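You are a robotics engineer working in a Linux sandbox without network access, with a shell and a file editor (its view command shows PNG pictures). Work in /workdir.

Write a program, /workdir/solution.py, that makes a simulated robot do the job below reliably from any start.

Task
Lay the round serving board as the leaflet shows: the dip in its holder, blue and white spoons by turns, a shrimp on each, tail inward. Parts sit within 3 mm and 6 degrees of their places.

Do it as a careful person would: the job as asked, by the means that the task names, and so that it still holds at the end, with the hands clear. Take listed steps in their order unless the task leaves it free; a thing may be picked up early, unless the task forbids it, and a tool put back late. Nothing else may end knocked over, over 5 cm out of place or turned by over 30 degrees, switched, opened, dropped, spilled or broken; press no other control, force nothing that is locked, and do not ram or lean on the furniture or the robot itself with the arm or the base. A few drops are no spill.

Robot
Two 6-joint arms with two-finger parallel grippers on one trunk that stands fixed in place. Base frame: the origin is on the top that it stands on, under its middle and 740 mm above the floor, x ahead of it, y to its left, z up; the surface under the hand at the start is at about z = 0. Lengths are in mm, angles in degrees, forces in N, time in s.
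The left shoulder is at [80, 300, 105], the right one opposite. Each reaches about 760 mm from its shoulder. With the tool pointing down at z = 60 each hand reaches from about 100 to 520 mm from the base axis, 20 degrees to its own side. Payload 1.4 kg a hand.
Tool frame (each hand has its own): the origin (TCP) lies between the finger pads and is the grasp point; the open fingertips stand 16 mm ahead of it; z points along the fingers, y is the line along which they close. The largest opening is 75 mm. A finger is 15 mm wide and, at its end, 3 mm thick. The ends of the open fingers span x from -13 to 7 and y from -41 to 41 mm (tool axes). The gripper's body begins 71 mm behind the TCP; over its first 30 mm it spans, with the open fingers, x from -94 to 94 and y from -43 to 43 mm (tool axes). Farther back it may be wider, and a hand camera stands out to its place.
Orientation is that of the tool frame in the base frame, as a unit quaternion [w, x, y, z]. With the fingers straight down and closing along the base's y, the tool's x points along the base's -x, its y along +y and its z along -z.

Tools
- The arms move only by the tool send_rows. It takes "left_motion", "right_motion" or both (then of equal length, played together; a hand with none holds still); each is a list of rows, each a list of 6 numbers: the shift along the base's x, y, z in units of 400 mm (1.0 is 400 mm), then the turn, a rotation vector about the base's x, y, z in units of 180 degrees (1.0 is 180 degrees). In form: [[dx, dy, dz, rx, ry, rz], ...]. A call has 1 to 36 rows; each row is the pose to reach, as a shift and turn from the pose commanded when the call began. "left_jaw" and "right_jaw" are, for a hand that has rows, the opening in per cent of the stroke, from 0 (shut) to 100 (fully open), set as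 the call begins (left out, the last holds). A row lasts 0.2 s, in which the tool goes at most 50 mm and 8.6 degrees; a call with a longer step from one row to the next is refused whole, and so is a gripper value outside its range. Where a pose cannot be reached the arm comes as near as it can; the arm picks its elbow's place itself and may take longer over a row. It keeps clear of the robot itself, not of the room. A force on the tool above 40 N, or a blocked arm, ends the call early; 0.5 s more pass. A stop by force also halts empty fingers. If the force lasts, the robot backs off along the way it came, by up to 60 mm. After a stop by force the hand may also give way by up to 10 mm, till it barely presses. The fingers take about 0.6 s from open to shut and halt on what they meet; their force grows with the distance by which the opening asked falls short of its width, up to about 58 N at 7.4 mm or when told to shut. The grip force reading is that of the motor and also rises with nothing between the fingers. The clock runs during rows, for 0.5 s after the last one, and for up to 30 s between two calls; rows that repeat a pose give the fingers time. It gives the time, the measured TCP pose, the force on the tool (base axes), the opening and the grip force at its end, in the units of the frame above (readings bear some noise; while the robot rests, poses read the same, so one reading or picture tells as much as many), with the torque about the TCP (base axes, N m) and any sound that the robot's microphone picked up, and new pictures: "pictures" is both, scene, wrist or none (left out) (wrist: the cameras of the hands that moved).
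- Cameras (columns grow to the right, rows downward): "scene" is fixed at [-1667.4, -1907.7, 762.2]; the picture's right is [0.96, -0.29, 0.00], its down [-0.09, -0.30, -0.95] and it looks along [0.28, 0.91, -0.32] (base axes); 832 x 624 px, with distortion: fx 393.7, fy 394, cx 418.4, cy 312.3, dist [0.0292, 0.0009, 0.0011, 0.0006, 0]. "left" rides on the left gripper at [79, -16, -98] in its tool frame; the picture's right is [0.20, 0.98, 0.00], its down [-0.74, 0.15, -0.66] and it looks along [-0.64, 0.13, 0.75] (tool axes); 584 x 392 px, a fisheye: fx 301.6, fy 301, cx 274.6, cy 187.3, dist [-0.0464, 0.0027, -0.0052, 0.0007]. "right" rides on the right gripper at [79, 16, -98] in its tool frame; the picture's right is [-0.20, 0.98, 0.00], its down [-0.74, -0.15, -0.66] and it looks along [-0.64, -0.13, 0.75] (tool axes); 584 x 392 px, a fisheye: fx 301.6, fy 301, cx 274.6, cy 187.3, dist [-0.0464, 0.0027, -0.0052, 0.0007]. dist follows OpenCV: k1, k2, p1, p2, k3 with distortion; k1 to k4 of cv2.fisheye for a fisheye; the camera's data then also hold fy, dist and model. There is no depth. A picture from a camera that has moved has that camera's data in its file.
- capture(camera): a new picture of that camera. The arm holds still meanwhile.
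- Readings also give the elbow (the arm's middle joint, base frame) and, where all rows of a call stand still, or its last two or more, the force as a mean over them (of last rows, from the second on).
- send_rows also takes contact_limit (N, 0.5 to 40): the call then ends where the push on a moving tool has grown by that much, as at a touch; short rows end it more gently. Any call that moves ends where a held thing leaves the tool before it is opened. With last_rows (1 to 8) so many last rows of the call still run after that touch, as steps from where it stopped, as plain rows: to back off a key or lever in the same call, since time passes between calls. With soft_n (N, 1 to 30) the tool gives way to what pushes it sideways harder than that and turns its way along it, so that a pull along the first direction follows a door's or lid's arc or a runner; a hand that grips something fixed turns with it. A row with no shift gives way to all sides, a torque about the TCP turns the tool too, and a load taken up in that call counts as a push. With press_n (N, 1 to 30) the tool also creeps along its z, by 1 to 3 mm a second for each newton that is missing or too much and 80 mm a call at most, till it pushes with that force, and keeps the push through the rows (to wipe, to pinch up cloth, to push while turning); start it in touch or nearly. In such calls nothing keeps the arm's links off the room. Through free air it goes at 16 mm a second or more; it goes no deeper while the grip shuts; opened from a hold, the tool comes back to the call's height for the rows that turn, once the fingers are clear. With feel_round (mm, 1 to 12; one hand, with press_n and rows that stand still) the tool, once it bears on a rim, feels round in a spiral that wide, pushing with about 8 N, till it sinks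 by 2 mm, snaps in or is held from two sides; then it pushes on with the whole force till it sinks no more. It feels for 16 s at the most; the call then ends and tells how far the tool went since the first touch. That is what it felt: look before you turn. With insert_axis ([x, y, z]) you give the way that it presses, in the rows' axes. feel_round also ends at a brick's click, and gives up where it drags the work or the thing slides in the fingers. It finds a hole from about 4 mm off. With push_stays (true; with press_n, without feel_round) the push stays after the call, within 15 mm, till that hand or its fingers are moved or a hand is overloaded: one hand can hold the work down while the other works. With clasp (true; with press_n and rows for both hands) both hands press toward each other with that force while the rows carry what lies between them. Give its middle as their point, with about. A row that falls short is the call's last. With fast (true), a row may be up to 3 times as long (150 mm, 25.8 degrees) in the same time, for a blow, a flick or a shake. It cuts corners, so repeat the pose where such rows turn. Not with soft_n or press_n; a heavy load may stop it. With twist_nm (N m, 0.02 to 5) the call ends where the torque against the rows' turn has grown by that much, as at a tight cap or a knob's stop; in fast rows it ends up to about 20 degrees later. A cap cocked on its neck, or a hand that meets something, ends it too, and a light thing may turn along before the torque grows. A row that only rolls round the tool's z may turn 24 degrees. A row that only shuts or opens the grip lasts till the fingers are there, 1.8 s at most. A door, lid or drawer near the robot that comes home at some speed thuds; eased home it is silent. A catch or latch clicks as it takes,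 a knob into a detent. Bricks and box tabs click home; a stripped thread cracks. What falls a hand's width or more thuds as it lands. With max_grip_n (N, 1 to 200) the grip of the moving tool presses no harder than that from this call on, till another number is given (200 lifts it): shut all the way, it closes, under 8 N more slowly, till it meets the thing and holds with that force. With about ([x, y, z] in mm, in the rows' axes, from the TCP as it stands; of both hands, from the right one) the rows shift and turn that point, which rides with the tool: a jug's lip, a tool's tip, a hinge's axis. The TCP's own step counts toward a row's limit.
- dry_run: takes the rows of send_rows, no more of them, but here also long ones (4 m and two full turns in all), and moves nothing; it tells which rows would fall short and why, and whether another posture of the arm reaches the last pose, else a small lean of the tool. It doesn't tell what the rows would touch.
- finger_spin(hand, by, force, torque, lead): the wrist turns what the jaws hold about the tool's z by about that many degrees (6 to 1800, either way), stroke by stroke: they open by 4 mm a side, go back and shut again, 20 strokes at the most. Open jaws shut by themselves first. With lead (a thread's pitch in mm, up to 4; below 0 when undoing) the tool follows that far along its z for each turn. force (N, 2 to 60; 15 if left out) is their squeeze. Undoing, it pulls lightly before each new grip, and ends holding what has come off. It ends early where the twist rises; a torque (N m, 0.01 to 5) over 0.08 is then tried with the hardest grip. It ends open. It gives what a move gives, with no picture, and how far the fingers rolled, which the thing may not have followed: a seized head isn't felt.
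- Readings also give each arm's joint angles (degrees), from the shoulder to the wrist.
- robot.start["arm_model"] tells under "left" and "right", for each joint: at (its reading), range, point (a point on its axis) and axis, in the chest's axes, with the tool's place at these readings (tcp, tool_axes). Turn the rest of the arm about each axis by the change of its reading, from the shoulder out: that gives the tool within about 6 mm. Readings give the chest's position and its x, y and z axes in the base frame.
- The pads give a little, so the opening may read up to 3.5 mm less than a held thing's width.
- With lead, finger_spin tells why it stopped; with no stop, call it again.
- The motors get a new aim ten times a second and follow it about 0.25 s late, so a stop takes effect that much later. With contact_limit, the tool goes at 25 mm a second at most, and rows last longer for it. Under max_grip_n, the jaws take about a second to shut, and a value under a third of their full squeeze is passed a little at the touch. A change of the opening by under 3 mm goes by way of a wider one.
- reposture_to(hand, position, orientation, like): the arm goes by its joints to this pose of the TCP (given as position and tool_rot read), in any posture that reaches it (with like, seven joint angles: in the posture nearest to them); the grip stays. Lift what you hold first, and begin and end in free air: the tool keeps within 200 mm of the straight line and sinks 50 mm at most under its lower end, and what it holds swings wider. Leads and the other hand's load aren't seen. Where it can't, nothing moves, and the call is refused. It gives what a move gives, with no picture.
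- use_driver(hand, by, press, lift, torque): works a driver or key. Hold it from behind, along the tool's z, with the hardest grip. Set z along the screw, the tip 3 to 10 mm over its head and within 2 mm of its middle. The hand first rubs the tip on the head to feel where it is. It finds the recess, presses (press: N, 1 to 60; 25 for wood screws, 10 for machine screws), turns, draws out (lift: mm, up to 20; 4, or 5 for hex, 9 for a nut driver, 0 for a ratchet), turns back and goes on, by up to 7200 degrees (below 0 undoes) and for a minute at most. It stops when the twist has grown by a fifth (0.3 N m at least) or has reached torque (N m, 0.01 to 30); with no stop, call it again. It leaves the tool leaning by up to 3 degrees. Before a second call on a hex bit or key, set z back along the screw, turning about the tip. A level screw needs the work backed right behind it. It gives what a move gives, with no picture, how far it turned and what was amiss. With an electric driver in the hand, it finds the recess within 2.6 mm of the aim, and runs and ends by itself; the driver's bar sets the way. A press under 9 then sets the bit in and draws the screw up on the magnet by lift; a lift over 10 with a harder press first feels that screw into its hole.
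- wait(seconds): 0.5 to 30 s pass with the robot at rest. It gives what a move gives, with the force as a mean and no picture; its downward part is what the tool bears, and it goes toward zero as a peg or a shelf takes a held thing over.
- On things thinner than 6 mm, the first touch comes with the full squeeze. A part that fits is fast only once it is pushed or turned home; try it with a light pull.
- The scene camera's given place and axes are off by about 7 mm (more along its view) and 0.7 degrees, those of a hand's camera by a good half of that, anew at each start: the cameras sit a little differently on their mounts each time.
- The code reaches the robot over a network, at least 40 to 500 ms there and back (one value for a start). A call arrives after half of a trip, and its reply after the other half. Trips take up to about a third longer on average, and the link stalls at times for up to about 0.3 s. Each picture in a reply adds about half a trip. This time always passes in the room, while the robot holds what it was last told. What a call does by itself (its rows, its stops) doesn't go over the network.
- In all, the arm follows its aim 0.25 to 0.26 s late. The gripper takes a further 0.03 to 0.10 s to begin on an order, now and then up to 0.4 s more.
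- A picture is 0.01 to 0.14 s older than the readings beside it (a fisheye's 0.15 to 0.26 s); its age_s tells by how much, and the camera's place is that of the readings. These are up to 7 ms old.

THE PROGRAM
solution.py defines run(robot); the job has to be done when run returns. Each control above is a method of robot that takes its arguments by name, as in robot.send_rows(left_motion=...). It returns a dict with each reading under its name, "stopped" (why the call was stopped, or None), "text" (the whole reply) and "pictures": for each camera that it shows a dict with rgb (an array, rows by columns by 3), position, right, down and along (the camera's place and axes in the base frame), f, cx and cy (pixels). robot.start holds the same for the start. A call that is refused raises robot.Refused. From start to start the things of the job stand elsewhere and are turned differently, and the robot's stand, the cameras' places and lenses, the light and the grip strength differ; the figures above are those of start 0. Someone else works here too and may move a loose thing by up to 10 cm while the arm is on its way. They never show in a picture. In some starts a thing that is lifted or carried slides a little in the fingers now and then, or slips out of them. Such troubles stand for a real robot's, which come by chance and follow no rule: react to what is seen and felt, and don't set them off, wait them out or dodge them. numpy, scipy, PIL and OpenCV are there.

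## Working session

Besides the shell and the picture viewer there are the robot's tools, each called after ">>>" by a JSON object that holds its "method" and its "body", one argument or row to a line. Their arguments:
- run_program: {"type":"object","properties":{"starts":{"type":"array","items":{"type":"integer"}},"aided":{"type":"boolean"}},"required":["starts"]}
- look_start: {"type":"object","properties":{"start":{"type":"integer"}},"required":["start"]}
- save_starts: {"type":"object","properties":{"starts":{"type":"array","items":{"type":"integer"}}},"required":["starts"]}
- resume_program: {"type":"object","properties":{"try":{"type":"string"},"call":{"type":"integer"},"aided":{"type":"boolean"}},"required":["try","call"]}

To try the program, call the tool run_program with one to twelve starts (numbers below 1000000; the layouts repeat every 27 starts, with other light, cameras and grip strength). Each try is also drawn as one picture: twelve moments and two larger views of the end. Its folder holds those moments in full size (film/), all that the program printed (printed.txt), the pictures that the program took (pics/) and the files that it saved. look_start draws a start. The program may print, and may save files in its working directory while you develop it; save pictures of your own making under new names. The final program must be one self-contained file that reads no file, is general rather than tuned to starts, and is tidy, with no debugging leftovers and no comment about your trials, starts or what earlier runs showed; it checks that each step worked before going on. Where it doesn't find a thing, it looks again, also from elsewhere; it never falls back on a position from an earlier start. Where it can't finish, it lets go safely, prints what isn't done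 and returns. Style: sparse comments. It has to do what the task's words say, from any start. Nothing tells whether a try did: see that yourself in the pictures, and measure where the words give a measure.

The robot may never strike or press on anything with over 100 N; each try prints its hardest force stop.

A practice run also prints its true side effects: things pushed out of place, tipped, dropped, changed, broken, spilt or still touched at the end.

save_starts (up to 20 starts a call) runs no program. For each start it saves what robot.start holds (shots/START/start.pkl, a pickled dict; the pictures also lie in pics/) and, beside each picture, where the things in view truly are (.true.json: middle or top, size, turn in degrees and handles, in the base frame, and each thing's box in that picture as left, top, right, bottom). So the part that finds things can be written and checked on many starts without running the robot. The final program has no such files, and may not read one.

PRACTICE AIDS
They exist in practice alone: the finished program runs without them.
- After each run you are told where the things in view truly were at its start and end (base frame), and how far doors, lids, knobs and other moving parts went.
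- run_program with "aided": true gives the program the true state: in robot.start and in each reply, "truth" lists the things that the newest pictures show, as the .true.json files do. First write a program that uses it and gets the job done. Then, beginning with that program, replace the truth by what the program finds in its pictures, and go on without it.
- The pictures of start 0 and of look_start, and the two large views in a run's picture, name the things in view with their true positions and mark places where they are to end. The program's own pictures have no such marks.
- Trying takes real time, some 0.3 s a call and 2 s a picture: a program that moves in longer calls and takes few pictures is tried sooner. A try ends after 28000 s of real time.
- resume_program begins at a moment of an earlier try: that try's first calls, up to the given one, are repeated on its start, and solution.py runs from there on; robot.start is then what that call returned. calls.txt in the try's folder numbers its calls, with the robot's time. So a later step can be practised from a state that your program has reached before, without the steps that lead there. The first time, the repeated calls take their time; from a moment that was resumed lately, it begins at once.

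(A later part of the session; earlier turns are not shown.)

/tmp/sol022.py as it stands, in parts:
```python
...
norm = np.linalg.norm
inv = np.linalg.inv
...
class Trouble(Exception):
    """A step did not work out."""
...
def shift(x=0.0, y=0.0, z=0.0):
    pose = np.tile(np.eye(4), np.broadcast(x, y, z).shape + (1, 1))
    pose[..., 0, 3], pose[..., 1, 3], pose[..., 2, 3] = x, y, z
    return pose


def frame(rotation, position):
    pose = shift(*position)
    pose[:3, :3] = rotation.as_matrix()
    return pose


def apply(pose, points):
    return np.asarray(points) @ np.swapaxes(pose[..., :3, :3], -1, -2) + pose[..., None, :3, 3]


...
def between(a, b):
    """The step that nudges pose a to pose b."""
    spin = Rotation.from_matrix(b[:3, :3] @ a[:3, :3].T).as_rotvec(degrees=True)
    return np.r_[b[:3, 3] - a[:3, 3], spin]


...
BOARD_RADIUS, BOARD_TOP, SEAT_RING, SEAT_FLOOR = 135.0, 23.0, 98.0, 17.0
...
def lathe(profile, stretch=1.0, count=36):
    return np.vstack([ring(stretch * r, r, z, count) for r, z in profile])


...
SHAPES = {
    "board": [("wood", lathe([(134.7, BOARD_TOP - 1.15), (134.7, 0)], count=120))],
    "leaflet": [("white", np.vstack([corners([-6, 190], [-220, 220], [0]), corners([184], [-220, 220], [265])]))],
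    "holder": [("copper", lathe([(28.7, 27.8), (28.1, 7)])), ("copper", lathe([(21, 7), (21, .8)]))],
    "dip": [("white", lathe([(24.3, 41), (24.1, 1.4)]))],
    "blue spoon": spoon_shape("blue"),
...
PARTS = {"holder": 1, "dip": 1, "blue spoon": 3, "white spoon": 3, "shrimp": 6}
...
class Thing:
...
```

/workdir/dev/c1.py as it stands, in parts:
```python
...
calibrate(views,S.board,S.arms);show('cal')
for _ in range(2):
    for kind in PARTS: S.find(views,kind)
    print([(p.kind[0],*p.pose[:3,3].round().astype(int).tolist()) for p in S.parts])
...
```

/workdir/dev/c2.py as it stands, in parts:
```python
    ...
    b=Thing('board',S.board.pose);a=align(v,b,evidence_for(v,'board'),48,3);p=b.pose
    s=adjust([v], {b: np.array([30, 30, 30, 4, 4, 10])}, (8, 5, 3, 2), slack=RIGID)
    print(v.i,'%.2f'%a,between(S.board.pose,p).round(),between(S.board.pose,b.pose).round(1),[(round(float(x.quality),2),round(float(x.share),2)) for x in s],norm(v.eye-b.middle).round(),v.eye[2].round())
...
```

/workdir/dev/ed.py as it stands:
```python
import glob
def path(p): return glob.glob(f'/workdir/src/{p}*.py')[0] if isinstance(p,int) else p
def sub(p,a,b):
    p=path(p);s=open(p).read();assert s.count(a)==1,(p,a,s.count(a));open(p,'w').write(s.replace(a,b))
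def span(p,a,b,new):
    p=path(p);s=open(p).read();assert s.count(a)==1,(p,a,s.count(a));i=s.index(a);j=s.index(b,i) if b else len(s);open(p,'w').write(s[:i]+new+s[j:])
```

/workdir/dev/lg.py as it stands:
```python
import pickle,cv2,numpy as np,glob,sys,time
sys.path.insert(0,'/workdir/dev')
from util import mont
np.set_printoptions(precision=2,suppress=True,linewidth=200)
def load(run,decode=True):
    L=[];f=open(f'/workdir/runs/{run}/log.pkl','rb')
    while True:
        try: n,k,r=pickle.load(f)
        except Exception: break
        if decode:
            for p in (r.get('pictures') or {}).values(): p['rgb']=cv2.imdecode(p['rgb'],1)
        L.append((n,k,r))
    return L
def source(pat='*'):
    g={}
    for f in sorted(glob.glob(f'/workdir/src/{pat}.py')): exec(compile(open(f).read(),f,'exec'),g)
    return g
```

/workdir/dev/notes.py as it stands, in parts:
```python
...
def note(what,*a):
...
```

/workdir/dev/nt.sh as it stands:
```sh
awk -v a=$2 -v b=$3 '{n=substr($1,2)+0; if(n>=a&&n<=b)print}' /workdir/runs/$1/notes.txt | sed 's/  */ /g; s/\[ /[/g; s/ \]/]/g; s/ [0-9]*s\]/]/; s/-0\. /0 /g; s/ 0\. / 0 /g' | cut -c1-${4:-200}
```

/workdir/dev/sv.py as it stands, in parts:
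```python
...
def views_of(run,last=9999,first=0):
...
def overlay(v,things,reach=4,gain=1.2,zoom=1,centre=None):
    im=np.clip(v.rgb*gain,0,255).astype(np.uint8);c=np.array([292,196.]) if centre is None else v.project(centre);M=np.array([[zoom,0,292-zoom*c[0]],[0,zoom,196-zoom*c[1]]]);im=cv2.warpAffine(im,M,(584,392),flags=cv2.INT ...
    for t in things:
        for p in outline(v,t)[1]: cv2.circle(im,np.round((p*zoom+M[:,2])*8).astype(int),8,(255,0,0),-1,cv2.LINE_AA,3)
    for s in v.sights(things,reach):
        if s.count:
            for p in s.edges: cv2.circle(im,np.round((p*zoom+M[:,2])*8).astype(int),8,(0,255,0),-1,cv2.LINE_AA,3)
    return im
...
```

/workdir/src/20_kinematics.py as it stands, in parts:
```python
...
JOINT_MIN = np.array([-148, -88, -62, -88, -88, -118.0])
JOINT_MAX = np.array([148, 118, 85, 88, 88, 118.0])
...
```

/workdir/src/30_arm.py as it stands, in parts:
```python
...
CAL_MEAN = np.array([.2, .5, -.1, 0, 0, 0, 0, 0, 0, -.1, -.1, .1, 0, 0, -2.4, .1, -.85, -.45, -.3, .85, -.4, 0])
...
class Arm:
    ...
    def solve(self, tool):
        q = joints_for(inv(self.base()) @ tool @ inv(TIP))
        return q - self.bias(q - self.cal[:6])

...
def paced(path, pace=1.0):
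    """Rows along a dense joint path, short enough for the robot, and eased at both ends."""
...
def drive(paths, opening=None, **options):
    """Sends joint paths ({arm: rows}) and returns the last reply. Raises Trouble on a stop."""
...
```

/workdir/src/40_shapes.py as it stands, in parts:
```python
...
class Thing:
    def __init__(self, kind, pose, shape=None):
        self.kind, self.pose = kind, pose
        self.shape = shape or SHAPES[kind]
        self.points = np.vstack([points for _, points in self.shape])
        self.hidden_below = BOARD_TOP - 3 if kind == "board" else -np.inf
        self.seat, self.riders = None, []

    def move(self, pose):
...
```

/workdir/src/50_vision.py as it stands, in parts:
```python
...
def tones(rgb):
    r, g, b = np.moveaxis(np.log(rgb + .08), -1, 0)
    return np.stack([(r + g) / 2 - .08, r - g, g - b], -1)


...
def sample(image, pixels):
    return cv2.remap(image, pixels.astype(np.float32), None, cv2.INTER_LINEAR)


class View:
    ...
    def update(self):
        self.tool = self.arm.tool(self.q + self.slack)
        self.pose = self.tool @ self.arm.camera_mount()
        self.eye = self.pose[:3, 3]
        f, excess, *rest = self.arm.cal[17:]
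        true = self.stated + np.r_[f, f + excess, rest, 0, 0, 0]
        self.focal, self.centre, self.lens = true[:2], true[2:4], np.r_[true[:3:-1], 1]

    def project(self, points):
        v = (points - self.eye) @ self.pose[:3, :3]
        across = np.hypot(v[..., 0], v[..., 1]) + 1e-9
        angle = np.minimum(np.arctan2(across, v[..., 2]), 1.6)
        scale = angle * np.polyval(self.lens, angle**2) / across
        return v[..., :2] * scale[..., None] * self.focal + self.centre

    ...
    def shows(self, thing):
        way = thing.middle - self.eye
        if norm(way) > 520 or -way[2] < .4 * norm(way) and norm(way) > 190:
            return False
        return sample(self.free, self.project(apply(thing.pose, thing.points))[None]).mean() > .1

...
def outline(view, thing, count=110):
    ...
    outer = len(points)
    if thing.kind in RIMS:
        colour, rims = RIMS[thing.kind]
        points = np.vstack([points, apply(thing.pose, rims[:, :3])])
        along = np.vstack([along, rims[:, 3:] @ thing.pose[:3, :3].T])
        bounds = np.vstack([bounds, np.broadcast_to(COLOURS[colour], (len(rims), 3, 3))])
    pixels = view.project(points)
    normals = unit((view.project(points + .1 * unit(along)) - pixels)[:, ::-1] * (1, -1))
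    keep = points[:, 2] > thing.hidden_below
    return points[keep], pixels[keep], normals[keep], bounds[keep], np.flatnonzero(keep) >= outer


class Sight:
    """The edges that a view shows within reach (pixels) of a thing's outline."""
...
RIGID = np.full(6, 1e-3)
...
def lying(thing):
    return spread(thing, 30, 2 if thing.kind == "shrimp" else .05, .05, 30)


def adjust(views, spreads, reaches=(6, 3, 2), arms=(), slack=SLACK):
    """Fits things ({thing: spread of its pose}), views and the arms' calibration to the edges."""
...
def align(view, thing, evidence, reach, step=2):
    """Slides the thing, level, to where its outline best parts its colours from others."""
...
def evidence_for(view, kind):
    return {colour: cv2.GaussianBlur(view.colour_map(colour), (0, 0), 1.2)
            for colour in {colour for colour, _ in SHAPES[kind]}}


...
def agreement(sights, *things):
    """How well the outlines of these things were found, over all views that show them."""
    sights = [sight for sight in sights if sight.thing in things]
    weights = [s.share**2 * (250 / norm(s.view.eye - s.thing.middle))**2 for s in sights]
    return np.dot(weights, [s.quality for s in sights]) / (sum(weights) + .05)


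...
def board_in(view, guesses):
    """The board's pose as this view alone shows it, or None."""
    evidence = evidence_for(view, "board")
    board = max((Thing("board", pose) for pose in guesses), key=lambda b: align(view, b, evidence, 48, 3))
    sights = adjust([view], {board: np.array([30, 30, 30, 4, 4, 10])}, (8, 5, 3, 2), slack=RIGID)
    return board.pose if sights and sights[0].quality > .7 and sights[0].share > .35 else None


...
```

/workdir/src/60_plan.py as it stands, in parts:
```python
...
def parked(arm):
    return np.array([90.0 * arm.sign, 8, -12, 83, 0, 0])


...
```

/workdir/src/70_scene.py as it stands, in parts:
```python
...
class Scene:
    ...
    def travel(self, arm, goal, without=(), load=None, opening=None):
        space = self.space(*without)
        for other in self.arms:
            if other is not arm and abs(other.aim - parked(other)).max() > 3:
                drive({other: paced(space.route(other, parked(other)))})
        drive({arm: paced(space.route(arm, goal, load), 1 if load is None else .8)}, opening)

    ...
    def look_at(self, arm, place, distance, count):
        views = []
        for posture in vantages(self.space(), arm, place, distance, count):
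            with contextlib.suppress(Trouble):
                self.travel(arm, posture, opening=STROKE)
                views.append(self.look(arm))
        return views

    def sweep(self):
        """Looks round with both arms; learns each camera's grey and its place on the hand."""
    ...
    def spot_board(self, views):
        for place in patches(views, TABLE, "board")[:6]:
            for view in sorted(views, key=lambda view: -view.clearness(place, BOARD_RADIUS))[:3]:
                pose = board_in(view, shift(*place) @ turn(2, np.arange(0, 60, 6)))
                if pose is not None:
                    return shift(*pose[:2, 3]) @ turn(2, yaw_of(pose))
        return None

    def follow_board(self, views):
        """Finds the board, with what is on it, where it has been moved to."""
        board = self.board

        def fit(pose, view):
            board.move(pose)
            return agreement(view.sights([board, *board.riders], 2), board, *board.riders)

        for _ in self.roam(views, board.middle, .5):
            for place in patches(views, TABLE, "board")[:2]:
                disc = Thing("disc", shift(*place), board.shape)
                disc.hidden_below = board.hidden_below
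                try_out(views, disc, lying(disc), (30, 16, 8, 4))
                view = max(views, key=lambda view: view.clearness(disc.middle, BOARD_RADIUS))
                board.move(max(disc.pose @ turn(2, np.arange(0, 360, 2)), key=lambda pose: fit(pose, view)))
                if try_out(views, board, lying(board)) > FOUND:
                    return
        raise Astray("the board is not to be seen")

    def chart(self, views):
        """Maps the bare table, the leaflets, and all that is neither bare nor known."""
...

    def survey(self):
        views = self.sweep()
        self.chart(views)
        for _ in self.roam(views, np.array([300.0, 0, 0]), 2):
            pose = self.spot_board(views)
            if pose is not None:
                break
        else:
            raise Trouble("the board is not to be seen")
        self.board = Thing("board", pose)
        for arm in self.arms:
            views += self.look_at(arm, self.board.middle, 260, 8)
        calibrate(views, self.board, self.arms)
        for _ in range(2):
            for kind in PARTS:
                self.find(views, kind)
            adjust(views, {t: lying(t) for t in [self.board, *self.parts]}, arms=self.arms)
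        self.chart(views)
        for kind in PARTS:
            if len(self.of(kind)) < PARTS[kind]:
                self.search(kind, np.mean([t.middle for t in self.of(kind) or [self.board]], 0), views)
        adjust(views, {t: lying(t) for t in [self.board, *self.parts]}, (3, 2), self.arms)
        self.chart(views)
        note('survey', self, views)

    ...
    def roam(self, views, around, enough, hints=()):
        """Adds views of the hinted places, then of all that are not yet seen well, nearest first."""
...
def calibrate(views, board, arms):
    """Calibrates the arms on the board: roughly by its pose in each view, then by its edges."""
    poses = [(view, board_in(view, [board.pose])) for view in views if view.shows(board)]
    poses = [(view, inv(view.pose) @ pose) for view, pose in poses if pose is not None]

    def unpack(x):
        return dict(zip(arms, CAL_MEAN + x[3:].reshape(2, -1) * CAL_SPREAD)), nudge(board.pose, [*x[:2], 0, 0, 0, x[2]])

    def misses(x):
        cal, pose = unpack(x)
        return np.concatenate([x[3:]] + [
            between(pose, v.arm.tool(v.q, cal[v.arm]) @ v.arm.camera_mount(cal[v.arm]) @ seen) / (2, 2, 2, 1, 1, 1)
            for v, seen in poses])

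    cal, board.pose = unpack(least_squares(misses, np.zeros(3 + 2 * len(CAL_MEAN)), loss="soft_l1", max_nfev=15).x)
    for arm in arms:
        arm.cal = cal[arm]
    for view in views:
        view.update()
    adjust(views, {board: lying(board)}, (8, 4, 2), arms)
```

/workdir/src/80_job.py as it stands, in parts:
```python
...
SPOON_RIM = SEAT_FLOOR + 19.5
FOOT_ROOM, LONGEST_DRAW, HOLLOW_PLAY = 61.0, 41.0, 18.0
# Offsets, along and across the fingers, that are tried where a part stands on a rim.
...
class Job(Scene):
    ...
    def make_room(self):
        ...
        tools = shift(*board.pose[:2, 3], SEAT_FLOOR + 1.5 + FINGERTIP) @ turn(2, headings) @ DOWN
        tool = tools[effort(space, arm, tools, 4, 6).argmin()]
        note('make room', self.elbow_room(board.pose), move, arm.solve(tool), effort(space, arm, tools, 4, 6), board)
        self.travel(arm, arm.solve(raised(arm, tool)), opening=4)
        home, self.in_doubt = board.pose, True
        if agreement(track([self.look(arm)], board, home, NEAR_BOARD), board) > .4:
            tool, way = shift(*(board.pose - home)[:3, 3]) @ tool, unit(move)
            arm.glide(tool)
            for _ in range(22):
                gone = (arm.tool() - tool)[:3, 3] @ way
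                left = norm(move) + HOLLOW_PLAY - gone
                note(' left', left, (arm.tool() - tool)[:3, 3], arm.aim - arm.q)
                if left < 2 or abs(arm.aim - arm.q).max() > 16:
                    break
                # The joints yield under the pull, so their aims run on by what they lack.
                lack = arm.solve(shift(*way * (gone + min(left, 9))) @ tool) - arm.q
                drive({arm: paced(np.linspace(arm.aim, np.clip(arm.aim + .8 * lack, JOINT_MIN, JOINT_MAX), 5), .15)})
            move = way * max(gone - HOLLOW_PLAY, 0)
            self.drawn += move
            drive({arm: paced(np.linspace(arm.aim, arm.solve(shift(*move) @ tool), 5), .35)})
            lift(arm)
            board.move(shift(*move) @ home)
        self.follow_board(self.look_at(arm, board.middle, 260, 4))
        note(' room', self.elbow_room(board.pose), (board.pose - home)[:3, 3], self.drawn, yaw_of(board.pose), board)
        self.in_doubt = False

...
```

View /workdir/view/m.png

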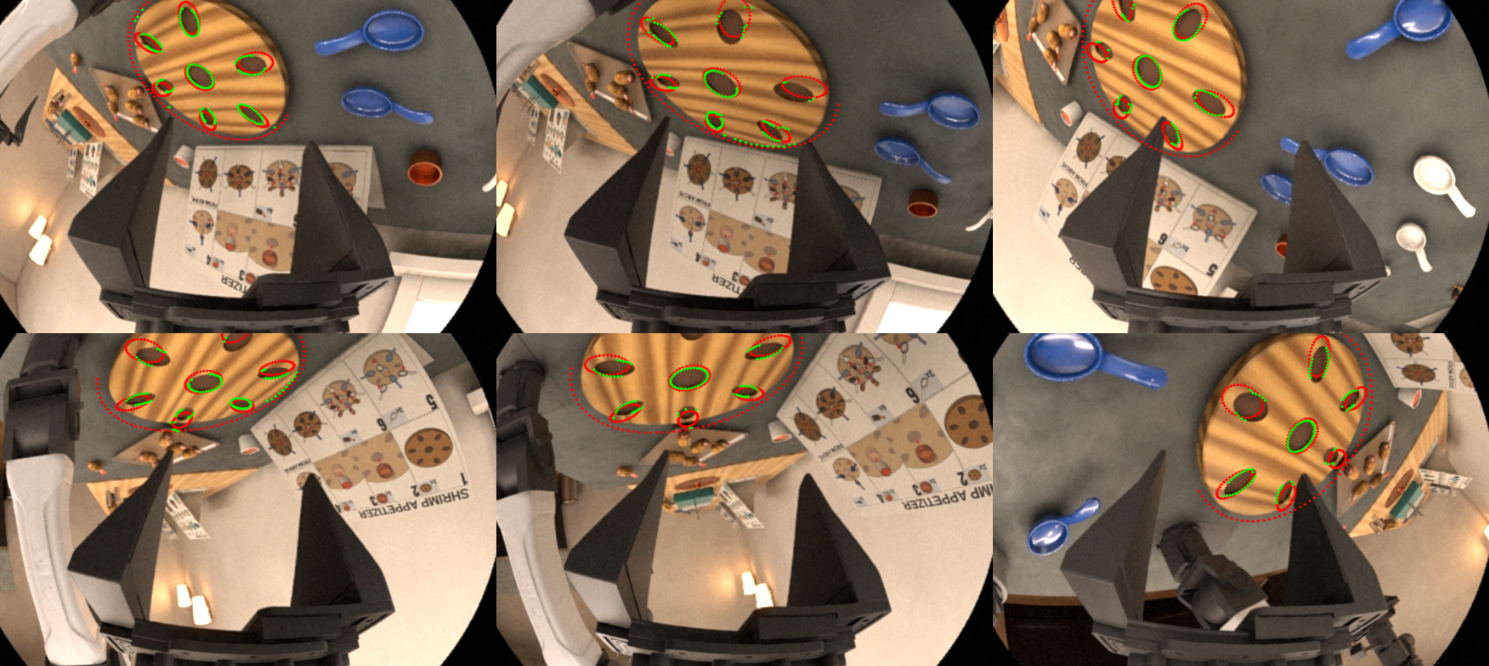

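```bash
cd /workdir/dev && cat > c3.py <<'EOF'
from sv import *
def new_in(view, guesses):
    evidence, eye = evidence_for(view, "board"), view.eye
    boards = [Thing("board", pose) for pose in guesses]
    best = np.argmax([align(view, board, evidence, 60, 3) for board in boards])
    board = Thing("board", guesses[best])
    swing = Rotation.align_vectors([boards[best].middle - eye], [board.middle - eye])[0]
    board.pose = frame(swing, eye) @ shift(*-eye) @ board.pose
    sights = adjust([view], {board: np.array([30, 30, 30, 4, 4, 10])}, (14, 10, 7, 5, 3, 2), slack=RIGID)
    return board.pose if sights and sights[0].quality > .7 and sights[0].share > .35 else None
for run in sys.argv[1:]:
    run=run.split('/')[-1]
    try: S,V,L=views_of(run,48)
    except Exception as e: continue
    for a in S.arms: a.cal=CAL_MEAN.copy()
    views=list(V.values())[:38]
    for v in views: v.update()
    B=Thing('board',S.spot_board(views[:22]));o=[]
    for a in S.arms:
        vs=[v for v in views if v.arm is a and v.shows(B)]
        A=[board_in(v,[B.pose]) for v in vs];N=[new_in(v,[B.pose]) for v in vs]
        o.append('%d>%d(%d) d%.1f'%(sum(p is not None for p in A),sum(p is not None for p in N),sum(p is not None or q is not None for p,q in zip(A,N)),max([norm(between(p,q)) for p,q in zip(A,N) if p is not None and q is not None],default=0)))
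    print(run,*o,flush=True)
EOF
export OMP_NUM_THREADS=1 OPENBLAS_NUM_THREADS=1; (timeout 560 python c3.py ../runs/029* ../runs/025* ../runs/023* > /tmp/a.txt & timeout 560 python c3.py ../runs/028* ../runs/027* ../runs/026* > /tmp/b.txt; wait); cat /tmp/a.txt /tmp/b.txt | sed 's/_start/:/' | paste - - 
```

```text
029:11 8>8(8) d0.0 10>12(12) d6.3	029:19 8>8(8) d0.0 12>12(12) d2.9
029:25 15>15(15) d0.3 9>9(9) d0.1	029:26 16>15(16) d1.9 4>3(4) d0.0
029:4 0>0(0) d0.0 11>8(11) d0.4	029:45 14>14(14) d0.0 9>9(9) d0.0
029:7 8>8(8) d0.0 12>12(12) d3.5	029:72 15>15(15) d0.2 9>9(9) d0.0
028:0 12>12(12) d0.0 13>13(13) d3.0	028:10 14>14(14) d0.9 14>14(14) d0.0
028:2 7>5(7) d0.0 14>13(14) d1.6	028:23 15>14(15) d0.8 9>9(9) d0.0
028:3 13>13(13) d0.1 9>6(9) d0.4	028:6 2>1(2) d0.8 12>12(12) d0.9
028:72 14>14(14) d0.0 9>9(9) d0.0	028:88 8>8(8) d0.0 11>10(11) d1.0
027:41 9>9(9) d0.0 13>11(13) d0.0	027:44 13>11(13) d0.1 12>12(12) d1.0
027:48 15>14(15) d0.2 7>1(7) d0.1	027:63 11>11(12) d1.5 14>14(14) d0.0
027:72 14>14(14) d0.0 9>9(9) d0.0	027:79 15>15(15) d0.1 9>9(9) d0.0
027:88 8>8(8) d0.0 11>11(12) d0.6	027:92 8>8(8) d0.0 10>10(10) d0.7
026:1 11>11(11) d0.0 14>13(14) d0.0	026:10 14>14(14) d0.6 14>14(14) d0.1
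026:2 8>5(8) d0.0 14>13(14) d0.6	026:6 1>1(1) d1.4 13>13(13) d0.7
```

```bash
cd /workdir/dev && cat > c4.py <<'EOF'
from sv import *
ims=[]
for run,side in (('029_start4',0),('028_start6',0),('029_start26',1),('027_start48',1)):
    S,V,L=views_of(run,48)
    for a in S.arms: a.cal=CAL_MEAN.copy()
    views=list(V.values())[:38]
    for v in views: v.update()
    B=Thing('board',S.spot_board(views[:22]))
    for v in views[22+8*side:30+8*side][:4]:
        b=Thing('board',B.pose);a=align(v,b,evidence_for(v,'board'),60,3);eye=v.eye
        swing = Rotation.align_vectors([b.middle - eye], [B.middle - eye])[0]
        b.pose = frame(swing, eye) @ shift(*-eye) @ B.pose;p=b.pose
        t=tones(sample(v.rgb,v.project(apply(p,lathe([(50,23),(60,23),(70,23)])))[None])[0]/v.arm.grey)
        o=[]
        for k in range(1,7):
            b.pose=p;s=adjust([v], {b: np.array([30, 30, 30, 4, 4, 10])}, (14, 10, 7, 5, 3, 2)[:k], slack=RIGID);o.append('%.2f'%s[0].quality if s else '-')
            if k==5: q=b.pose
        print(run,v.i,'%.2f'%a,np.percentile(t,[10,90],axis=0).T.ravel(),o,between(p,q).round(),'%.2f'%s[0].share)
    b.pose=p;ims.append(overlay(v,[b],14));b.pose=q;ims.append(overlay(v,[b],3))
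cv2.imwrite('/workdir/view/m.png',cv2.resize(np.vstack([np.hstack(ims[0:6:2]),np.hstack(ims[1:6:2])]),None,fx=.85,fy=.85)[...,::-1])
EOF
python c4.py
```

```text
029_start4 14 0.83 [0.4  0.75 0.27 0.37 0.43 0.51] ['0.00', '0.00', '0.00', '0.00', '0.00', '0.00'] [0. 0. 0. 0. 0. 0.] 0.00
029_start4 16 0.47 [0.25 0.62 0.28 0.37 0.43 0.5 ] ['0.00', '0.00', '0.00', '0.00', '0.00', '0.00'] [0. 0. 0. 0. 0. 0.] 0.00
029_start4 18 0.49 [0.47 0.83 0.27 0.37 0.43 0.5 ] ['0.00', '0.00', '0.00', '0.00', '0.00', '0.00'] [0. 0. 0. 0. 0. 0.] 0.00
029_start4 20 0.52 [0.41 0.78 0.27 0.37 0.43 0.49] ['0.00', '0.00', '0.00', '0.00', '0.00', '0.00'] [0. 0. 0. 0. 0. 0.] 0.00
028_start6 14 0.56 [0.03 0.82 0.26 0.37 0.37 0.49] ['0.39', '0.00', '0.39', '0.00', '0.39', '0.00'] [  4.  -3. -15.   1.   2.   0.] 0.00
028_start6 16 0.63 [0.42 0.79 0.27 0.36 0.41 0.48] ['0.42', '1.00', '0.46', '1.00', '0.83', '1.00'] [-0. -2. -6. -1.  4. -0.] 0.77
028_start6 18 0.50 [0.4  0.8  0.27 0.37 0.41 0.48] ['0.24', '0.00', '0.24', '0.00', '0.26', '0.00'] [  6.  -2. -11.   0.   2.  -0.] 0.00
028_start6 20 0.55 [0.23 0.63 0.27 0.37 0.41 0.48] ['0.19', '0.00', '0.19', '0.00', '0.20', '0.00'] [ 22.   2. -26.  -0.  -3.  -1.] 0.00
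029_start26 31 0.24 [0.45 0.82 0.24 0.33 0.32 0.41] ['0.28', '0.79', '1.00', '1.00', '1.00', '1.00'] [ -5. -14.   8.   1.  -2.   4.] 0.71
029_start26 33 0.25 [0.45 0.79 0.25 0.33 0.31 0.41] ['0.08', '0.90', '1.00', '1.00', '1.00', '1.00'] [ -9. -14.   5.  -0.  -2.   5.] 0.81
029_start26 35 0.20 [0.45 0.79 0.26 0.34 0.36 0.43] ['0.34', '0.94', '1.00', '1.00', '1.00', '1.00'] [ 1.  2.  6.  3. -3.  7.] 0.85
029_start26 38 0.40 [0.32 0.68 0.25 0.33 0.28 0.4 ] ['0.00', '0.00', '0.00', '0.00', '0.00', '0.00'] [0. 0. 0. 0. 0. 0.] 0.00
027_start48 31 0.53 [0.31 0.65 0.21 0.3  0.28 0.38] ['0.00', '0.00', '0.00', '0.00', '0.00', '0.00'] [0. 0. 0. 0. 0. 0.] 0.00
027_start48 33 0.63 [0.39 0.79 0.21 0.32 0.3  0.4 ] ['0.00', '0.00', '0.00', '0.00', '0.00', '0.00'] [0. 0. 0. 0. 0. 0.] 0.00
027_start48 35 0.73 [0.36 0.73 0.22 0.33 0.35 0.44] ['0.79', '0.99', '1.00', '1.00', '1.00', '1.00'] [ 0. -1.  4.  2. -1. -1.] 0.81
027_start48 37 0.72 [-0.19  0.71  0.13  0.32  0.1   0.43] ['0.00', '0.00', '0.00', '0.00', '0.00', '0.00'] [0. 0. 0. 0. 0. 0.] 0.00
```

View /workdir/view/m.png

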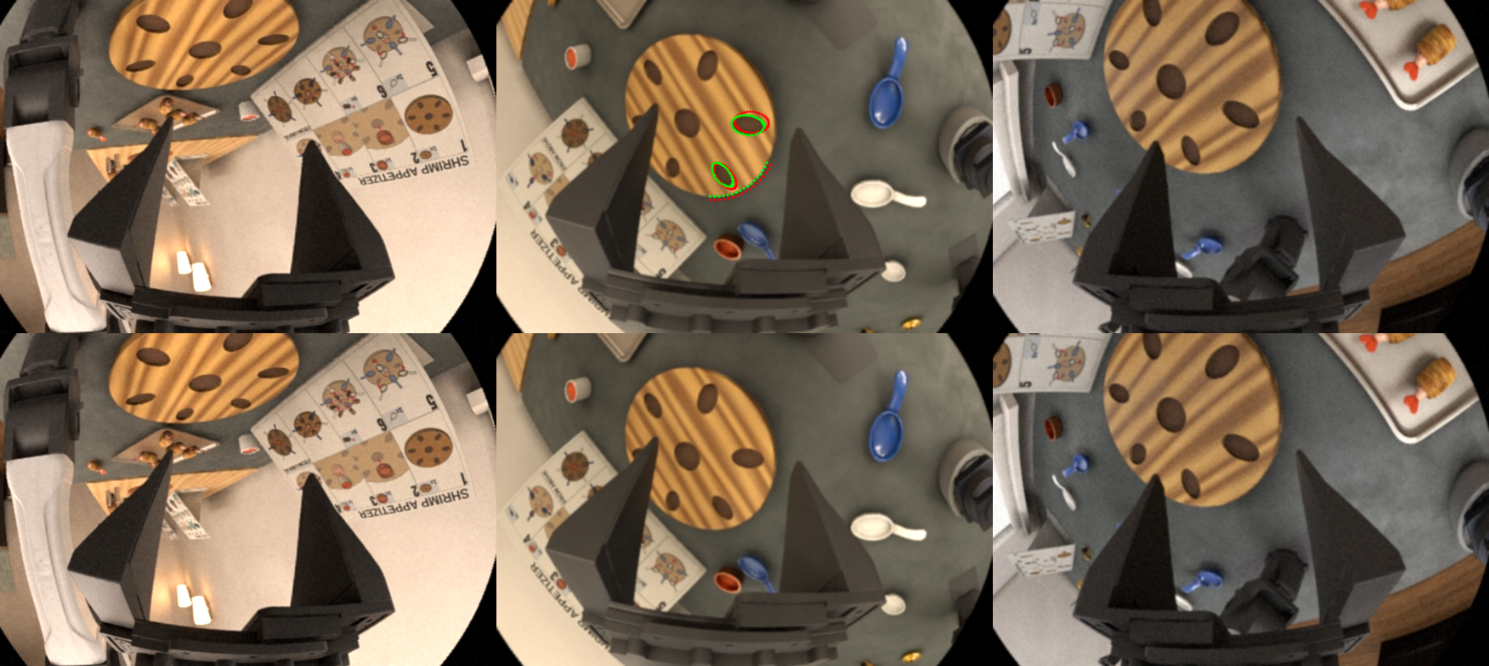

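```bash
cd /workdir/dev && cat > a.py <<'EOF'
from ed import *
sub(50,'''    keep = points[:, 2] > thing.hidden_below
''','''    keep = points[:, 2] > thing.hidden_below
    if thing.shape is SHAPES["board"]:
        # Its lower edge lies in its own shadow.
        keep = apply(inv(thing.pose), points)[:, 2] > BOARD_TOP - 3
''')
sub(40,'''        self.hidden_below = BOARD_TOP - 3 if kind == "board" else -np.inf
        self.seat, self.riders = None, []
''','''        self.seat, self.riders, self.hidden_below = None, [], -np.inf
''')
sub(70,'''                disc.hidden_below = board.hidden_below
''','')
EOF
python a.py; grep -n hidden_below ../src/*.py | cut -c1-150
export OMP_NUM_THREADS=1 OPENBLAS_NUM_THREADS=1; (timeout 560 python c3.py ../runs/029* ../runs/026* > /tmp/a.txt & timeout 560 python c3.py ../runs/028* ../runs/027* > /tmp/b.txt; wait); cat /tmp/a.txt /tmp/b.txt | sed 's/_start/:/' | paste - - 
```

```text
../src/40_shapes.py:95:        self.seat, self.riders, self.hidden_below = None, [], -np.inf
../src/50_vision.py:154:    keep = points[:, 2] > thing.hidden_below
../src/80_job.py:195:        part.seat, part.hidden_below = None, -np.inf
../src/80_job.py:422:            part.hidden_below = -np.inf
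../src/80_job.py:426:            part.hidden_below = place[2, 3] + DEPTH[kind] if DEPTH[kind] else -np.inf
../src/80_job.py:447:            part.hidden_below = floor + depth if depth else -np.inf
029:11 8>8(8) d0.0 12>12(12) d0.0	029:19 8>8(8) d0.0 13>13(13) d0.0
029:25 14>14(14) d0.0 9>9(9) d0.0	029:26 15>15(15) d0.1 9>9(9) d0.0
029:4 8>8(8) d0.0 12>12(12) d0.0	029:45 14>14(14) d0.0 9>9(9) d0.0
029:7 8>8(8) d0.0 12>12(12) d0.0	029:72 14>14(14) d0.0 9>9(9) d0.0
026:1 10>10(10) d0.0 14>14(14) d0.0	026:10 14>14(14) d0.1 14>14(14) d0.1
026:2 8>8(8) d0.0 14>14(14) d0.0	026:6 9>9(9) d0.1 13>13(13) d0.1
028:0 12>12(12) d0.0 13>13(13) d0.0	028:10 14>14(14) d0.0 14>14(14) d0.1
028:2 8>8(8) d0.0 14>14(14) d0.0	028:23 15>15(15) d0.0 9>9(9) d0.0
028:3 14>14(14) d0.0 9>9(9) d0.0	028:6 9>9(9) d0.0 13>13(13) d0.1
028:72 14>14(14) d0.0 9>9(9) d0.0	028:88 8>8(8) d0.0 13>13(13) d0.0
027:41 9>9(9) d0.0 13>13(13) d0.0	027:44 14>14(14) d0.2 14>14(14) d0.1
027:48 15>15(15) d0.0 9>9(9) d0.1	027:63 13>13(13) d0.2 14>14(14) d0.0
027:72 14>14(14) d0.1 9>9(9) d0.0	027:79 14>14(14) d0.0 9>9(9) d0.0
027:88 8>8(8) d0.0 13>13(13) d0.0	027:92 8>8(8) d0.0 12>12(12) d0.0
```

```bash
cd /workdir/dev && cat > a.py <<'EOF'
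from ed import *
sub(50,"np.array([30, 30, 30, 4, 4, 10])}, (8, 5, 3, 2), slack=RIGID)","np.array([30, 30, 30, 4, 4, 10])}, (12, 8, 5, 3, 2), slack=RIGID)")
span(70,"    def survey(self):","        for _ in range(2):\n            for kind in PARTS:",'''    def take_bearings(self):
        """Finds the board and calibrates the arms on it. Returns the views and how well they agree."""
        for arm in self.arms:
            arm.cal = CAL_MEAN.copy()
        views = self.sweep()
        self.chart(views)
        for _ in self.roam(views, np.array([300.0, 0, 0]), 2):
            pose = self.spot_board(views)
            if pose is not None:
                break
        else:
            raise Trouble("the board is not to be seen")
        self.board = Thing("board", pose)
        for arm in self.arms:
            views += self.look_at(arm, self.board.middle, 260, 8)
        return views, calibrate(views, self.board, self.arms)

    def survey(self):
        views, score = self.take_bearings()
        note('bearings', score)
        if score < .75:
            self.travel(self.arms[1], parked(self.arms[1]))
            views, score = self.take_bearings()
''')
sub(70,'''    adjust(views, {board: lying(board)}, (8, 4, 2), arms)
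''','''    sights = adjust(views, {board: lying(board)}, (8, 4, 2), arms)
    return min(agreement([sight for sight in sights if sight.view.arm is arm], board) for arm in arms)
''')
sub(80,"for _ in range(22):","for _ in range(32):")
sub(80,"abs(arm.aim - arm.q).max() > 16:","abs(arm.aim - arm.q).max() > 19:")
span(80,"                lack = arm.solve(shift(*way * (gone","            move = way * max(",'''                stride = min(left, 9 if gone < HOLLOW_PLAY else 5)
                aim = arm.aim + .8 * (arm.solve(shift(*way * (gone + stride)) @ tool) - arm.q)
                drive({arm: paced(np.linspace(arm.aim, np.clip(aim, JOINT_MIN, JOINT_MAX), 5), .04)})
''')
sub(80,"61.0, 41.0, 18.0","61.0, 40.0, 18.0")
EOF
python a.py; cat notes.py | head -50; sed -i 's/def survey_end(run): .*/def survey_end(run): return int(next(l for l in open(f"\/workdir\/runs\/{run}\/notes.txt") if "survey" in l)[1:].split()[0])/' sv.py; python ev.py 029_start45 029_start11; grep "inspect" ../runs/029_start45/notes.txt | tail -15 | sed 's/  */ /g' | cut -c1-170
```

```text
np.set_printoptions(precision=1, suppress=True, linewidth=200)
_KIND={'board':'board','blue tasting':'blue spoon','white tasting':'white spoon','shrimp':'shrimp','holder':'holder','dip cup':'dip'}
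_NF=None
def say(*a):
    global _NF
    _NF=_NF or open('notes.txt','w')
    print('[%d %.0fs]'%(_R.n,_R.last.get('time_s',0)),*[round(float(x),2) if isinstance(x,(float,np.floating)) else x for x in a],file=_NF,flush=True)
def versus(t,T=None):
    T=[x for x in (T or _R.last.get('truth') or []) if any(k in x['name'] and v==t.kind for k,v in _KIND.items())]
    if not T: return ''
    x=min(T,key=lambda x:norm(np.array(x['centre'])-t.middle))
    return 'est-true %s yaw %.1f tilt %.1f/%s z %s'%((t.middle-x['centre'])@turn(2,yaw_of(t.pose))[:3,:3],0 if t.kind in ROUND else wrap(yaw_of(t.pose)-x['yaw'],60 if t.kind=='board' else 360),tilt_of(t.pose),x['tilt'],x['foot_top_z'])
def relative(t,b):
    T=_R.last.get('truth') or [];B=[x for x in _R.seen if 'board' in x['name']][-1]
    T=[x for x in T if any(k in x['name'] and v==t.kind for k,v in _KIND.items())]
    if not T: return ''
    dy=wrap(yaw_of(b.pose)-B['yaw'],60);m=apply(level(b.pose,0)@inv(b.pose),[t.pose[:3,3]+t.pose[:3,:3]@_OFF[t.kind]])[0]-b.pose[:3,3]*(1,1,0)+np.array(B['centre'])*(1,1,0)
    x=min(T,key=lambda x:norm(x['centre']-m))
    return '| err %s yaw %.1f true tilt %s z %s'%(m-x['centre'],0 if t.kind in ROUND else wrap(yaw_of(t.pose)-x['yaw']-dy),x['tilt'],x['foot_top_z'])
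_OFF={'holder':(0,0,14),'dip':(0,0,20.5),'blue spoon':(25.5,0,17),'white spoon':(25.5,0,17),'shrimp':(-13.5,0,.5)}
def note(what,*a):
    if what=='survey':
        s,views=a;say('survey',len(views),'views',[(l.pose[:2,3],round(float(l.score),2)) for l in s.leaflets])
        for arm in s.arms: say(arm.side,arm.cal)
        for t in [s.board]+s.parts: say('  ',t.kind,t.pose[:3,3],yaw_of(t.pose),versus(t,_R.seen))
        _pk.dump([(x.cal,x.mount,x.grey) for x in s.arms],open('cal.pkl','wb'))
    elif what=='step':
        with open('steps.pkl','ab') as f: _pk.dump((_R.n,)+a,f)
    else: say(what,*[versus(x) if isinstance(x,Thing) else relative(*x) if isinstance(x,tuple) else x for x in a])
029_start45 n=14 alt worst 3.0 mm 1 deg | b0:1.8/0 b2:0.5/0 b4:1.0/1 d0:0.0/0 h0:1.0/0 s0:3.0/1 s1:0.8/0 s2:1.1/1 s3:1.6/0 s4:0.8/0 s5:2.2/0 w1:1.0/0 w3:2.6/1 w5:0.6/0
029_start11 n=14 alt worst 2.7 mm 1 deg | b0:0.9/1 b2:1.0/1 b4:1.0/1 d0:2.0/0 h0:1.0/0 s0:0.3/0 s1:2.0/0 s2:1.3/0 s3:2.7/0 s4:2.1/0 s5:0.8/0 w1:1.1/1 w3:1.6/1 w5:1.1/0
[548 1046s] inspect board 0.93 [-0.2 -0.1 0. 0. -0. -0.1]
[548 1046s] inspect white spoon 0 0.87 0.87 free -0.52 0.87 fault 0.42 [0.1 0.9 0.3] | err [ 0.3 -0.1 0. ] yaw -0.7 true tilt 0 z [17.0, 51.0]
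[548 1046s] inspect blue spoon 1 0.86 0.89 free -0.74 2.26 fault 0.64 [ 1.6 -0.7 0.4] | err [0. 0.8 0. ] yaw -0.6 true tilt 0 z [17.0, 51.0]
[548 1046s] inspect blue spoon 5 0.89 0.89 free 0.4 4.04 fault 0.52 [-0.1 -1.2 -0.3] | err [0.2 0.5 0. ] yaw -0.3 true tilt 0 z [17.0, 51.0]
[548 1046s] inspect holder 0 0.91 0.92 free -0.15 1.06 fault 0.14 [ 0.5 -0.1 -0. ] | err [-0.5 -0. 0. ] yaw 0.0 true tilt 0 z [17.0, 45.0]
[548 1046s] inspect white spoon 2 0.84 0.84 free -0.11 0.64 fault 0.35 [-0.2 -0.8 -0.3] | err [-0.5 0.2 0. ] yaw -0.3 true tilt 0 z [17.0, 51.0]
[548 1046s] inspect blue spoon 3 0.95 0.94 free -0.17 0.62 fault 0.54 [ 1.4 -0.1 -0.5] | err [ 0.4 -0.5 0. ] yaw -0.5 true tilt 0 z [17.0, 51.0]
[548 1046s] inspect white spoon 4 0.93 0.93 free -0.17 1.78 fault 0.68 [-0.5 -1.3 -0.8] | err [-0.2 -0.4 0. ] yaw -0.8 true tilt 0 z [17.0, 51.0]
[548 1046s] inspect dip 0 0.98 0.98 free -0.31 0.39 fault 0.07 [-0.1 -0.3 -0. ] | err [-0.1 -0.3 -0.5] yaw 0.0 true tilt 0 z [28.0, 69.0]
[548 1046s] inspect shrimp 0 0.93 0.93 free -0.28 1.03 fault 0.33 [-0.4 0.8 0.2] | err [-0.1 0. 0. ] yaw 0.2 true tilt 0 z [27.0, 56.0]
[548 1046s] inspect shrimp 1 0.93 0.93 free -0.3 1.22 fault 0.44 [ 1.1 -0.2 -0.1] | err [0.2 0.6 0. ] yaw -0.1 true tilt 0 z [27.0, 56.0]
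[548 1046s] inspect shrimp 2 0.91 0.93 free 0.22 1.0 fault 0.38 [ 0.6 0.7 -0.1] | err [0.3 0.5 0. ] yaw -0.1 true tilt 0 z [27.0, 56.0]
[548 1046s] inspect shrimp 5 0.93 0.93 free 0.28 1.92 fault 0.75 [ 0.5 -1.9 -0.6] | err [-0.4 0.2 0. ] yaw 0.4 true tilt 0 z [27.0, 56.0]
[548 1046s] inspect shrimp 4 0.93 0.93 free -0.3 1.82 fault 0.34 [0.8 0.1 0.7] | err [-0. -0.4 0. ] yaw 0.7 true tilt 0 z [27.0, 56.0]
[548 1046s] inspect shrimp 3 0.95 0.95 free 0.28 0.81 fault 0.91 [1.9 1.3 0.2] | err [-0.1 0.3 0. ] yaw -0.8 true tilt 0 z [27.0, 56.0]
```

```bash
cd /workdir/dev && head -20 ../runs/029_start19/notes.txt | sed 's/  */ /g' | cut -c1-150; sh nt.sh 029_start19 97 146 150 | grep -v "gauge\|miss\|  board"
```

```text
[50 144s] survey 40 views [(array([ 524., -352.]), 1.13), (array([448., 624.]), 1.05)]
[50 144s] left [ 0.5 1.1 0.1 0.3 -2. 2.1 0.1 0.1 0.1 -0. -0.1 0.1 5.3 1.6 -0.9 0.5 -1.6 -0.2 -0.3 1. -0.4 -0. ]
[50 144s] right [-0.2 0.2 -0. -1.9 0.6 0.6 0.2 -0. -0.1 -0.1 -0.2 0.1 -5.4 -1.6 -0.9 -0. -0.6 -0.2 -0.3 1. -0.2 -0. ]
[50 144s] board [ 280.8 -343.1 -0.1] 10.04 est-true [ 2.7 -0.6 -1.2] yaw 0.0 tilt 0.1/0 z [0.0, 23.0]
[50 144s] blue spoon [ 290.1 -132.9 0. ] 80.57 est-true [ 1.1 -3.2 0. ] yaw -0.4 tilt 0.1/0 z [0.0, 34.0]
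[50 144s] blue spoon [167.3 -70.5 0.1] -142.53 est-true [-2.8 1.1 0.1] yaw -0.5 tilt 0.0/0 z [0.0, 34.0]
[50 144s] blue spoon [ 371.3 -115.1 0. ] 81.98 est-true [ 0.9 -2.8 0. ] yaw -0.0 tilt 0.0/0 z [0.0, 34.0]
[50 144s] white spoon [215.9 106.6 0. ] -120.48 est-true [-2.2 3.1 -0.1] yaw -0.5 tilt 0.2/0 z [0.0, 34.0]
[50 144s] white spoon [296.4 15.5 -0. ] 92.2 est-true [ 0.2 -3.5 -0.1] yaw 0.2 tilt 0.1/0 z [0.0, 34.0]
[50 144s] white spoon [449.1 55.3 -0. ] 142.94 est-true [-2.8 -2. -0.1] yaw -0.1 tilt 0.1/0 z [0.0, 34.0]
[50 144s] shrimp [ 253.6 -671.7 16.8] -49.09 est-true [ 0.7 0.3 -0.2] yaw -1.1 tilt 0.1/0 z [4.0, 33.0]
[50 144s] shrimp [ 57.3 -506.5 14.5] 94.18 est-true [ 0.8 -2.4 1.4] yaw 0.2 tilt 0.0/0 z [0.0, 29.0]
[50 144s] shrimp [ 23. -764.6 13.7] -142.35 est-true [-1. -0.1 0.6] yaw 1.7 tilt 0.1/0 z [0.0, 29.0]
[50 144s] shrimp [ 353.4 -598.5 17. ] -89.62 est-true [-0.1 1.3 -0.1] yaw -0.6 tilt 0.1/0 z [4.0, 33.0]
[50 144s] shrimp [ 246.3 -560.7 17.2] 98.27 est-true [-0.3 -1.2 0.2] yaw -0.7 tilt 0.0/0 z [4.0, 33.0]
[50 144s] holder [246.3 350.6 -15.3] -0.85 est-true [-268.4 399.2 -15.4] yaw 0.0 tilt 13.9/0 z [0.0, 28.0]
[50 144s] dip [ 489.7 -690.1 0. ] -0.0 est-true [ 1.7 -2.1 0.2] yaw 0.0 tilt 0.0/0 z [0.0, 41.0]
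[50 144s] shrimp [ 351. -694.6 17.2] -94.53 est-true [-0. 1. 0.1] yaw -0.5 tilt 0.0/0 z [4.0, 33.0]
[50 144s] fetch right [-0. 0. -0.] [ 41. 15.1 21.2 55.9 -0.3 -40.4]
[52 163s] locate 1 0.96 [-0. 0.6 -0.4 -0. 0. -0.1] est-true [ 1.8 -3.2 -0.4] yaw -0.6 tilt 0.1/0 z [0.0, 34.0]
[97] room 66.8 [17.5 2.7 0.1] [17.9 0 0.] 11.16 est-true [2.2 -0.8 -1.1] yaw 0.2 tilt 0.0/0 z [0.0, 23.0]
[97] plan holder [246.3 350.6 -15.3] seat 0 35.26
[97] prod -18.63 left [222.2 326.6 19.] [259. 363.3 19.] 135.0 -0.85
[100] locate 1 0.66 [0.9 -3.9 0.1 0 0 -0.] est-true [-267.5 395.3 -15.3] yaw 0.0 tilt 13.9/0 z [0.0, 28.0]
[129] plan holder [512.9 -48.4 -0.] seat 0 10.58
[129] fetch right [0 0 -40.] [26.4 34.6 -0.7 19.5 11.6 -15.]
[132] locate 1 0.96 [1.5 -0.6 0.6 0 0 45.] est-true [3.1 -1.7 0.9] yaw 0.0 tilt 0.1/0 z [0.0, 28.0]
[134] locate 2 0.97 [-0.1 -0.6 -0.3 -0.1 0.2 -0.] est-true [2.6 -2.1 0.6] yaw 0.0 tilt 0.2/0 z [0.0, 28.0]
[136] locate 3 0.97 [-0.2 0 0.5 0 0 0.] est-true [2.5 -1.9 1.1] yaw 0.0 tilt 0.2/0 z [0.0, 28.0]
[138] locate 4 0.96 [-0.2 -0.1 -0.3 0 0. -0.] est-true [2.3 -1.8 0.8] yaw 0.0 tilt 0.3/0 z [0.0, 28.0]
[140] locate 5 0.98 [-0.1 -0.1 -0.1 0 0. -0.] est-true [2.2 -1.9 0.7] yaw 0.0 tilt 0.3/0 z [0.0, 28.0]
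[142] closed 56.3 0.96 [0 -0.2 1.2 -0.7 0.2 -0.2] est-true [1.3 -2.2 1.] yaw 0.0 tilt 0.4/0 z [0.0, 28.0]
[142] draw out [-20. -34.6 0.] 363.14 185.0
[145] deliver 0 [298.3 -340.3 17.] [5. -21. 56.2 29.9 -31.6 45.5]
```

```bash
cd /workdir/dev && sh nt.sh 029_start7 318 374 150 | grep -v "gauge" | cut -c1-140 | head -40
```

```text
[319] board 0.09 0.91 [] [0.5 -0.5 -0.6 -0.3 0 0.] | err [-0.5 0.8 0.6] yaw -1.1 true tilt 2 z [21.0, 58.0]
[319] miss [0.1 0.1 -7. 0.8 -0.6 0.1]
[321] board 0.07 0.9 [] [0. -1. -0.4 -0.3 0 -0.1] | err [0 0.5 1.4] yaw -0.9 true tilt 7 z [9.0, 59.0]
[321] miss [-1.2 -0.1 -4.4 6.6 -0.6 0.]
[323] board 0.08 0.9 [] [0.1 -0.6 -0.6 -0.3 0 -0.] | err [0. 0.6 1.3] yaw -1.0 true tilt 7 z [9.0, 59.0]
[323] miss [-1.4 -0.2 -4.3 6.6 -0.7 0.1]
[324] board 0.08 0.86 [] [-0.1 -0.6 -0.7 -0.3 0.1 -0.] | err [0.3 0.6 1.2] yaw -1.0 true tilt 7 z [9.0, 59.0]
[326] board 0.1 0.85 [] [0.6 -0.9 -0.5 -0.3 -0.1 -0.2] | err [0.2 1.4 2.] yaw -0.7 true tilt 1 z [25.0, 61.0]
[326] miss [1.4 -0.7 -11. 0 0. -0.3]
[328] board 0.13 0.83 [] [0.6 -0.5 -0.2 -0.4 -0.2 -0.1] | err [-0.2 0.6 2.1] yaw -1.3 true tilt 1 z [22.0, 59.0]
[328] miss [-0.3 0.1 -8.1 0.1 -0.2 0.3]
[330] board 0.11 0.82 [] [0.7 -0.4 -0.3 -0.4 -0.2 0.] | err [0. 0.5 1.5] yaw -1.3 true tilt 1 z [17.0, 54.0]
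[330] miss [-0.4 0.2 -3.6 0.2 -0.8 0.3]
[332] board 0.08 0.83 [] [0.6 -0.7 -0.9 -0.3 -0.1 -0.1] | err [0.1 0.8 1.7] yaw -1.1 true tilt 1 z [17.0, 54.0]
[332] miss [-0.5 -0.1 -3.8 0.2 -0.7 0.1]
[333] board 0.08 0.82 [] [0.6 -0.6 -0.9 -0.3 -0.1 -0.1] | err [0.1 0.8 1.7] yaw -1.1 true tilt 1 z [17.0, 54.0]
[335] board 0.12 0.8 [] [0.9 -0.6 -0.1 -0.4 -0.3 -0.1] | err [-0.3 0.5 1.7] yaw -1.0 true tilt 1 z [24.0, 60.0]
[335] miss [1.6 -1.2 -9.8 0.1 -0.5 0.]
[337] board 0.11 0.82 [] [0.5 -0.3 -0.4 -0.4 -0.1 -0.] | err [0.2 0.6 1.6] yaw -1.3 true tilt 1 z [22.0, 59.0]
[337] miss [-1.1 -0.2 -8.7 0.3 -0.1 0.3]
[339] board 0.1 0.83 [] [0.3 -0.7 -0.8 -0.3 -0.1 -0.2] | err [-0.6 0.9 2.1] yaw -1.2 true tilt 2 z [21.0, 59.0]
[339] miss [-0.1 -0.5 -8.3 0.4 -0.4 0.2]
[341] board 0.09 0.83 [] [0.9 -0.6 -0.7 -0.3 -0.2 -0.1] | err [-0.7 0.9 1.9] yaw -0.9 true tilt 2 z [17.0, 55.0]
[341] miss [1. -0.4 -4.1 0.5 -1.2 -0.1]
[343] board 0.08 0.82 [] [0.8 -0.6 -1. -0.3 -0.1 -0.1] | err [-0.5 0.8 1.8] yaw -1.0 true tilt 2 z [17.0, 55.0]
[343] miss [0.8 -0.4 -4. 0.5 -1.3 -0.]
[344] board 0.08 0.83 [] [0.8 -0.6 -1. -0.3 -0.1 -0.1] | err [-0.6 0.8 1.8] yaw -0.9 true tilt 2 z [17.0, 55.0]
[346] board 0.12 0.86 [] [1. -1. -0.4 -0.3 -0.2 -0.2] | err [-0.5 1.4 2.] yaw -0.9 true tilt 1 z [23.0, 60.0]
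[346] miss [0.8 -0.3 -9.1 0.2 -0.2 -0.1]
[348] board 0.09 0.82 [] [0.6 -1.1 -0.7 -0.4 -0.1 -0.2] | err [-0.1 1.6 1.6] yaw -1.0 true tilt 1 z [17.0, 54.0]
[348] miss [-1.5 -0.5 -3.7 0.2 -0.6 -0.]
[350] board 0.1 0.82 [] [0.6 -1.1 -0.9 -0.4 -0.1 -0.2] | err [0 1.6 1.6] yaw -0.9 true tilt 2 z [17.0, 54.0]
[350] miss [-1.6 -0.4 -3.7 0.2 -0.6 -0.]
[351] board 0.1 0.82 [] [0.7 -1. -0.8 -0.4 -0.1 -0.1] | err [-0.2 1.5 1.7] yaw -0.9 true tilt 2 z [17.0, 54.0]
[353] board 0.13 0.82 [] [1. -0.6 0.1 -0.4 -0.2 -0.] | err [0.1 0.4 1.8] yaw -1.0 true tilt 1 z [22.0, 58.0]
[353] miss [0.7 -2.5 -7.6 -0.3 -0.5 -0.]
[355] board 0.13 0.82 [] [0.6 -0.9 -0.4 -0.4 -0.1 -0.1] | err [0 1.3 1.9] yaw -0.9 true tilt 1 z [21.0, 59.0]
[355] miss [-0.1 -1.2 -8. 0.2 -0.2 -0.1]
[357] board 0.12 0.83 [] [0.5 -1. -0.5 -0.3 -0.1 -0.2] | err [-0.1 1.1 1.7] yaw -0.9 true tilt 2 z [21.0, 58.0]
[357] miss [0.1 -1. -7.8 0.3 -0.3 -0.1]
```

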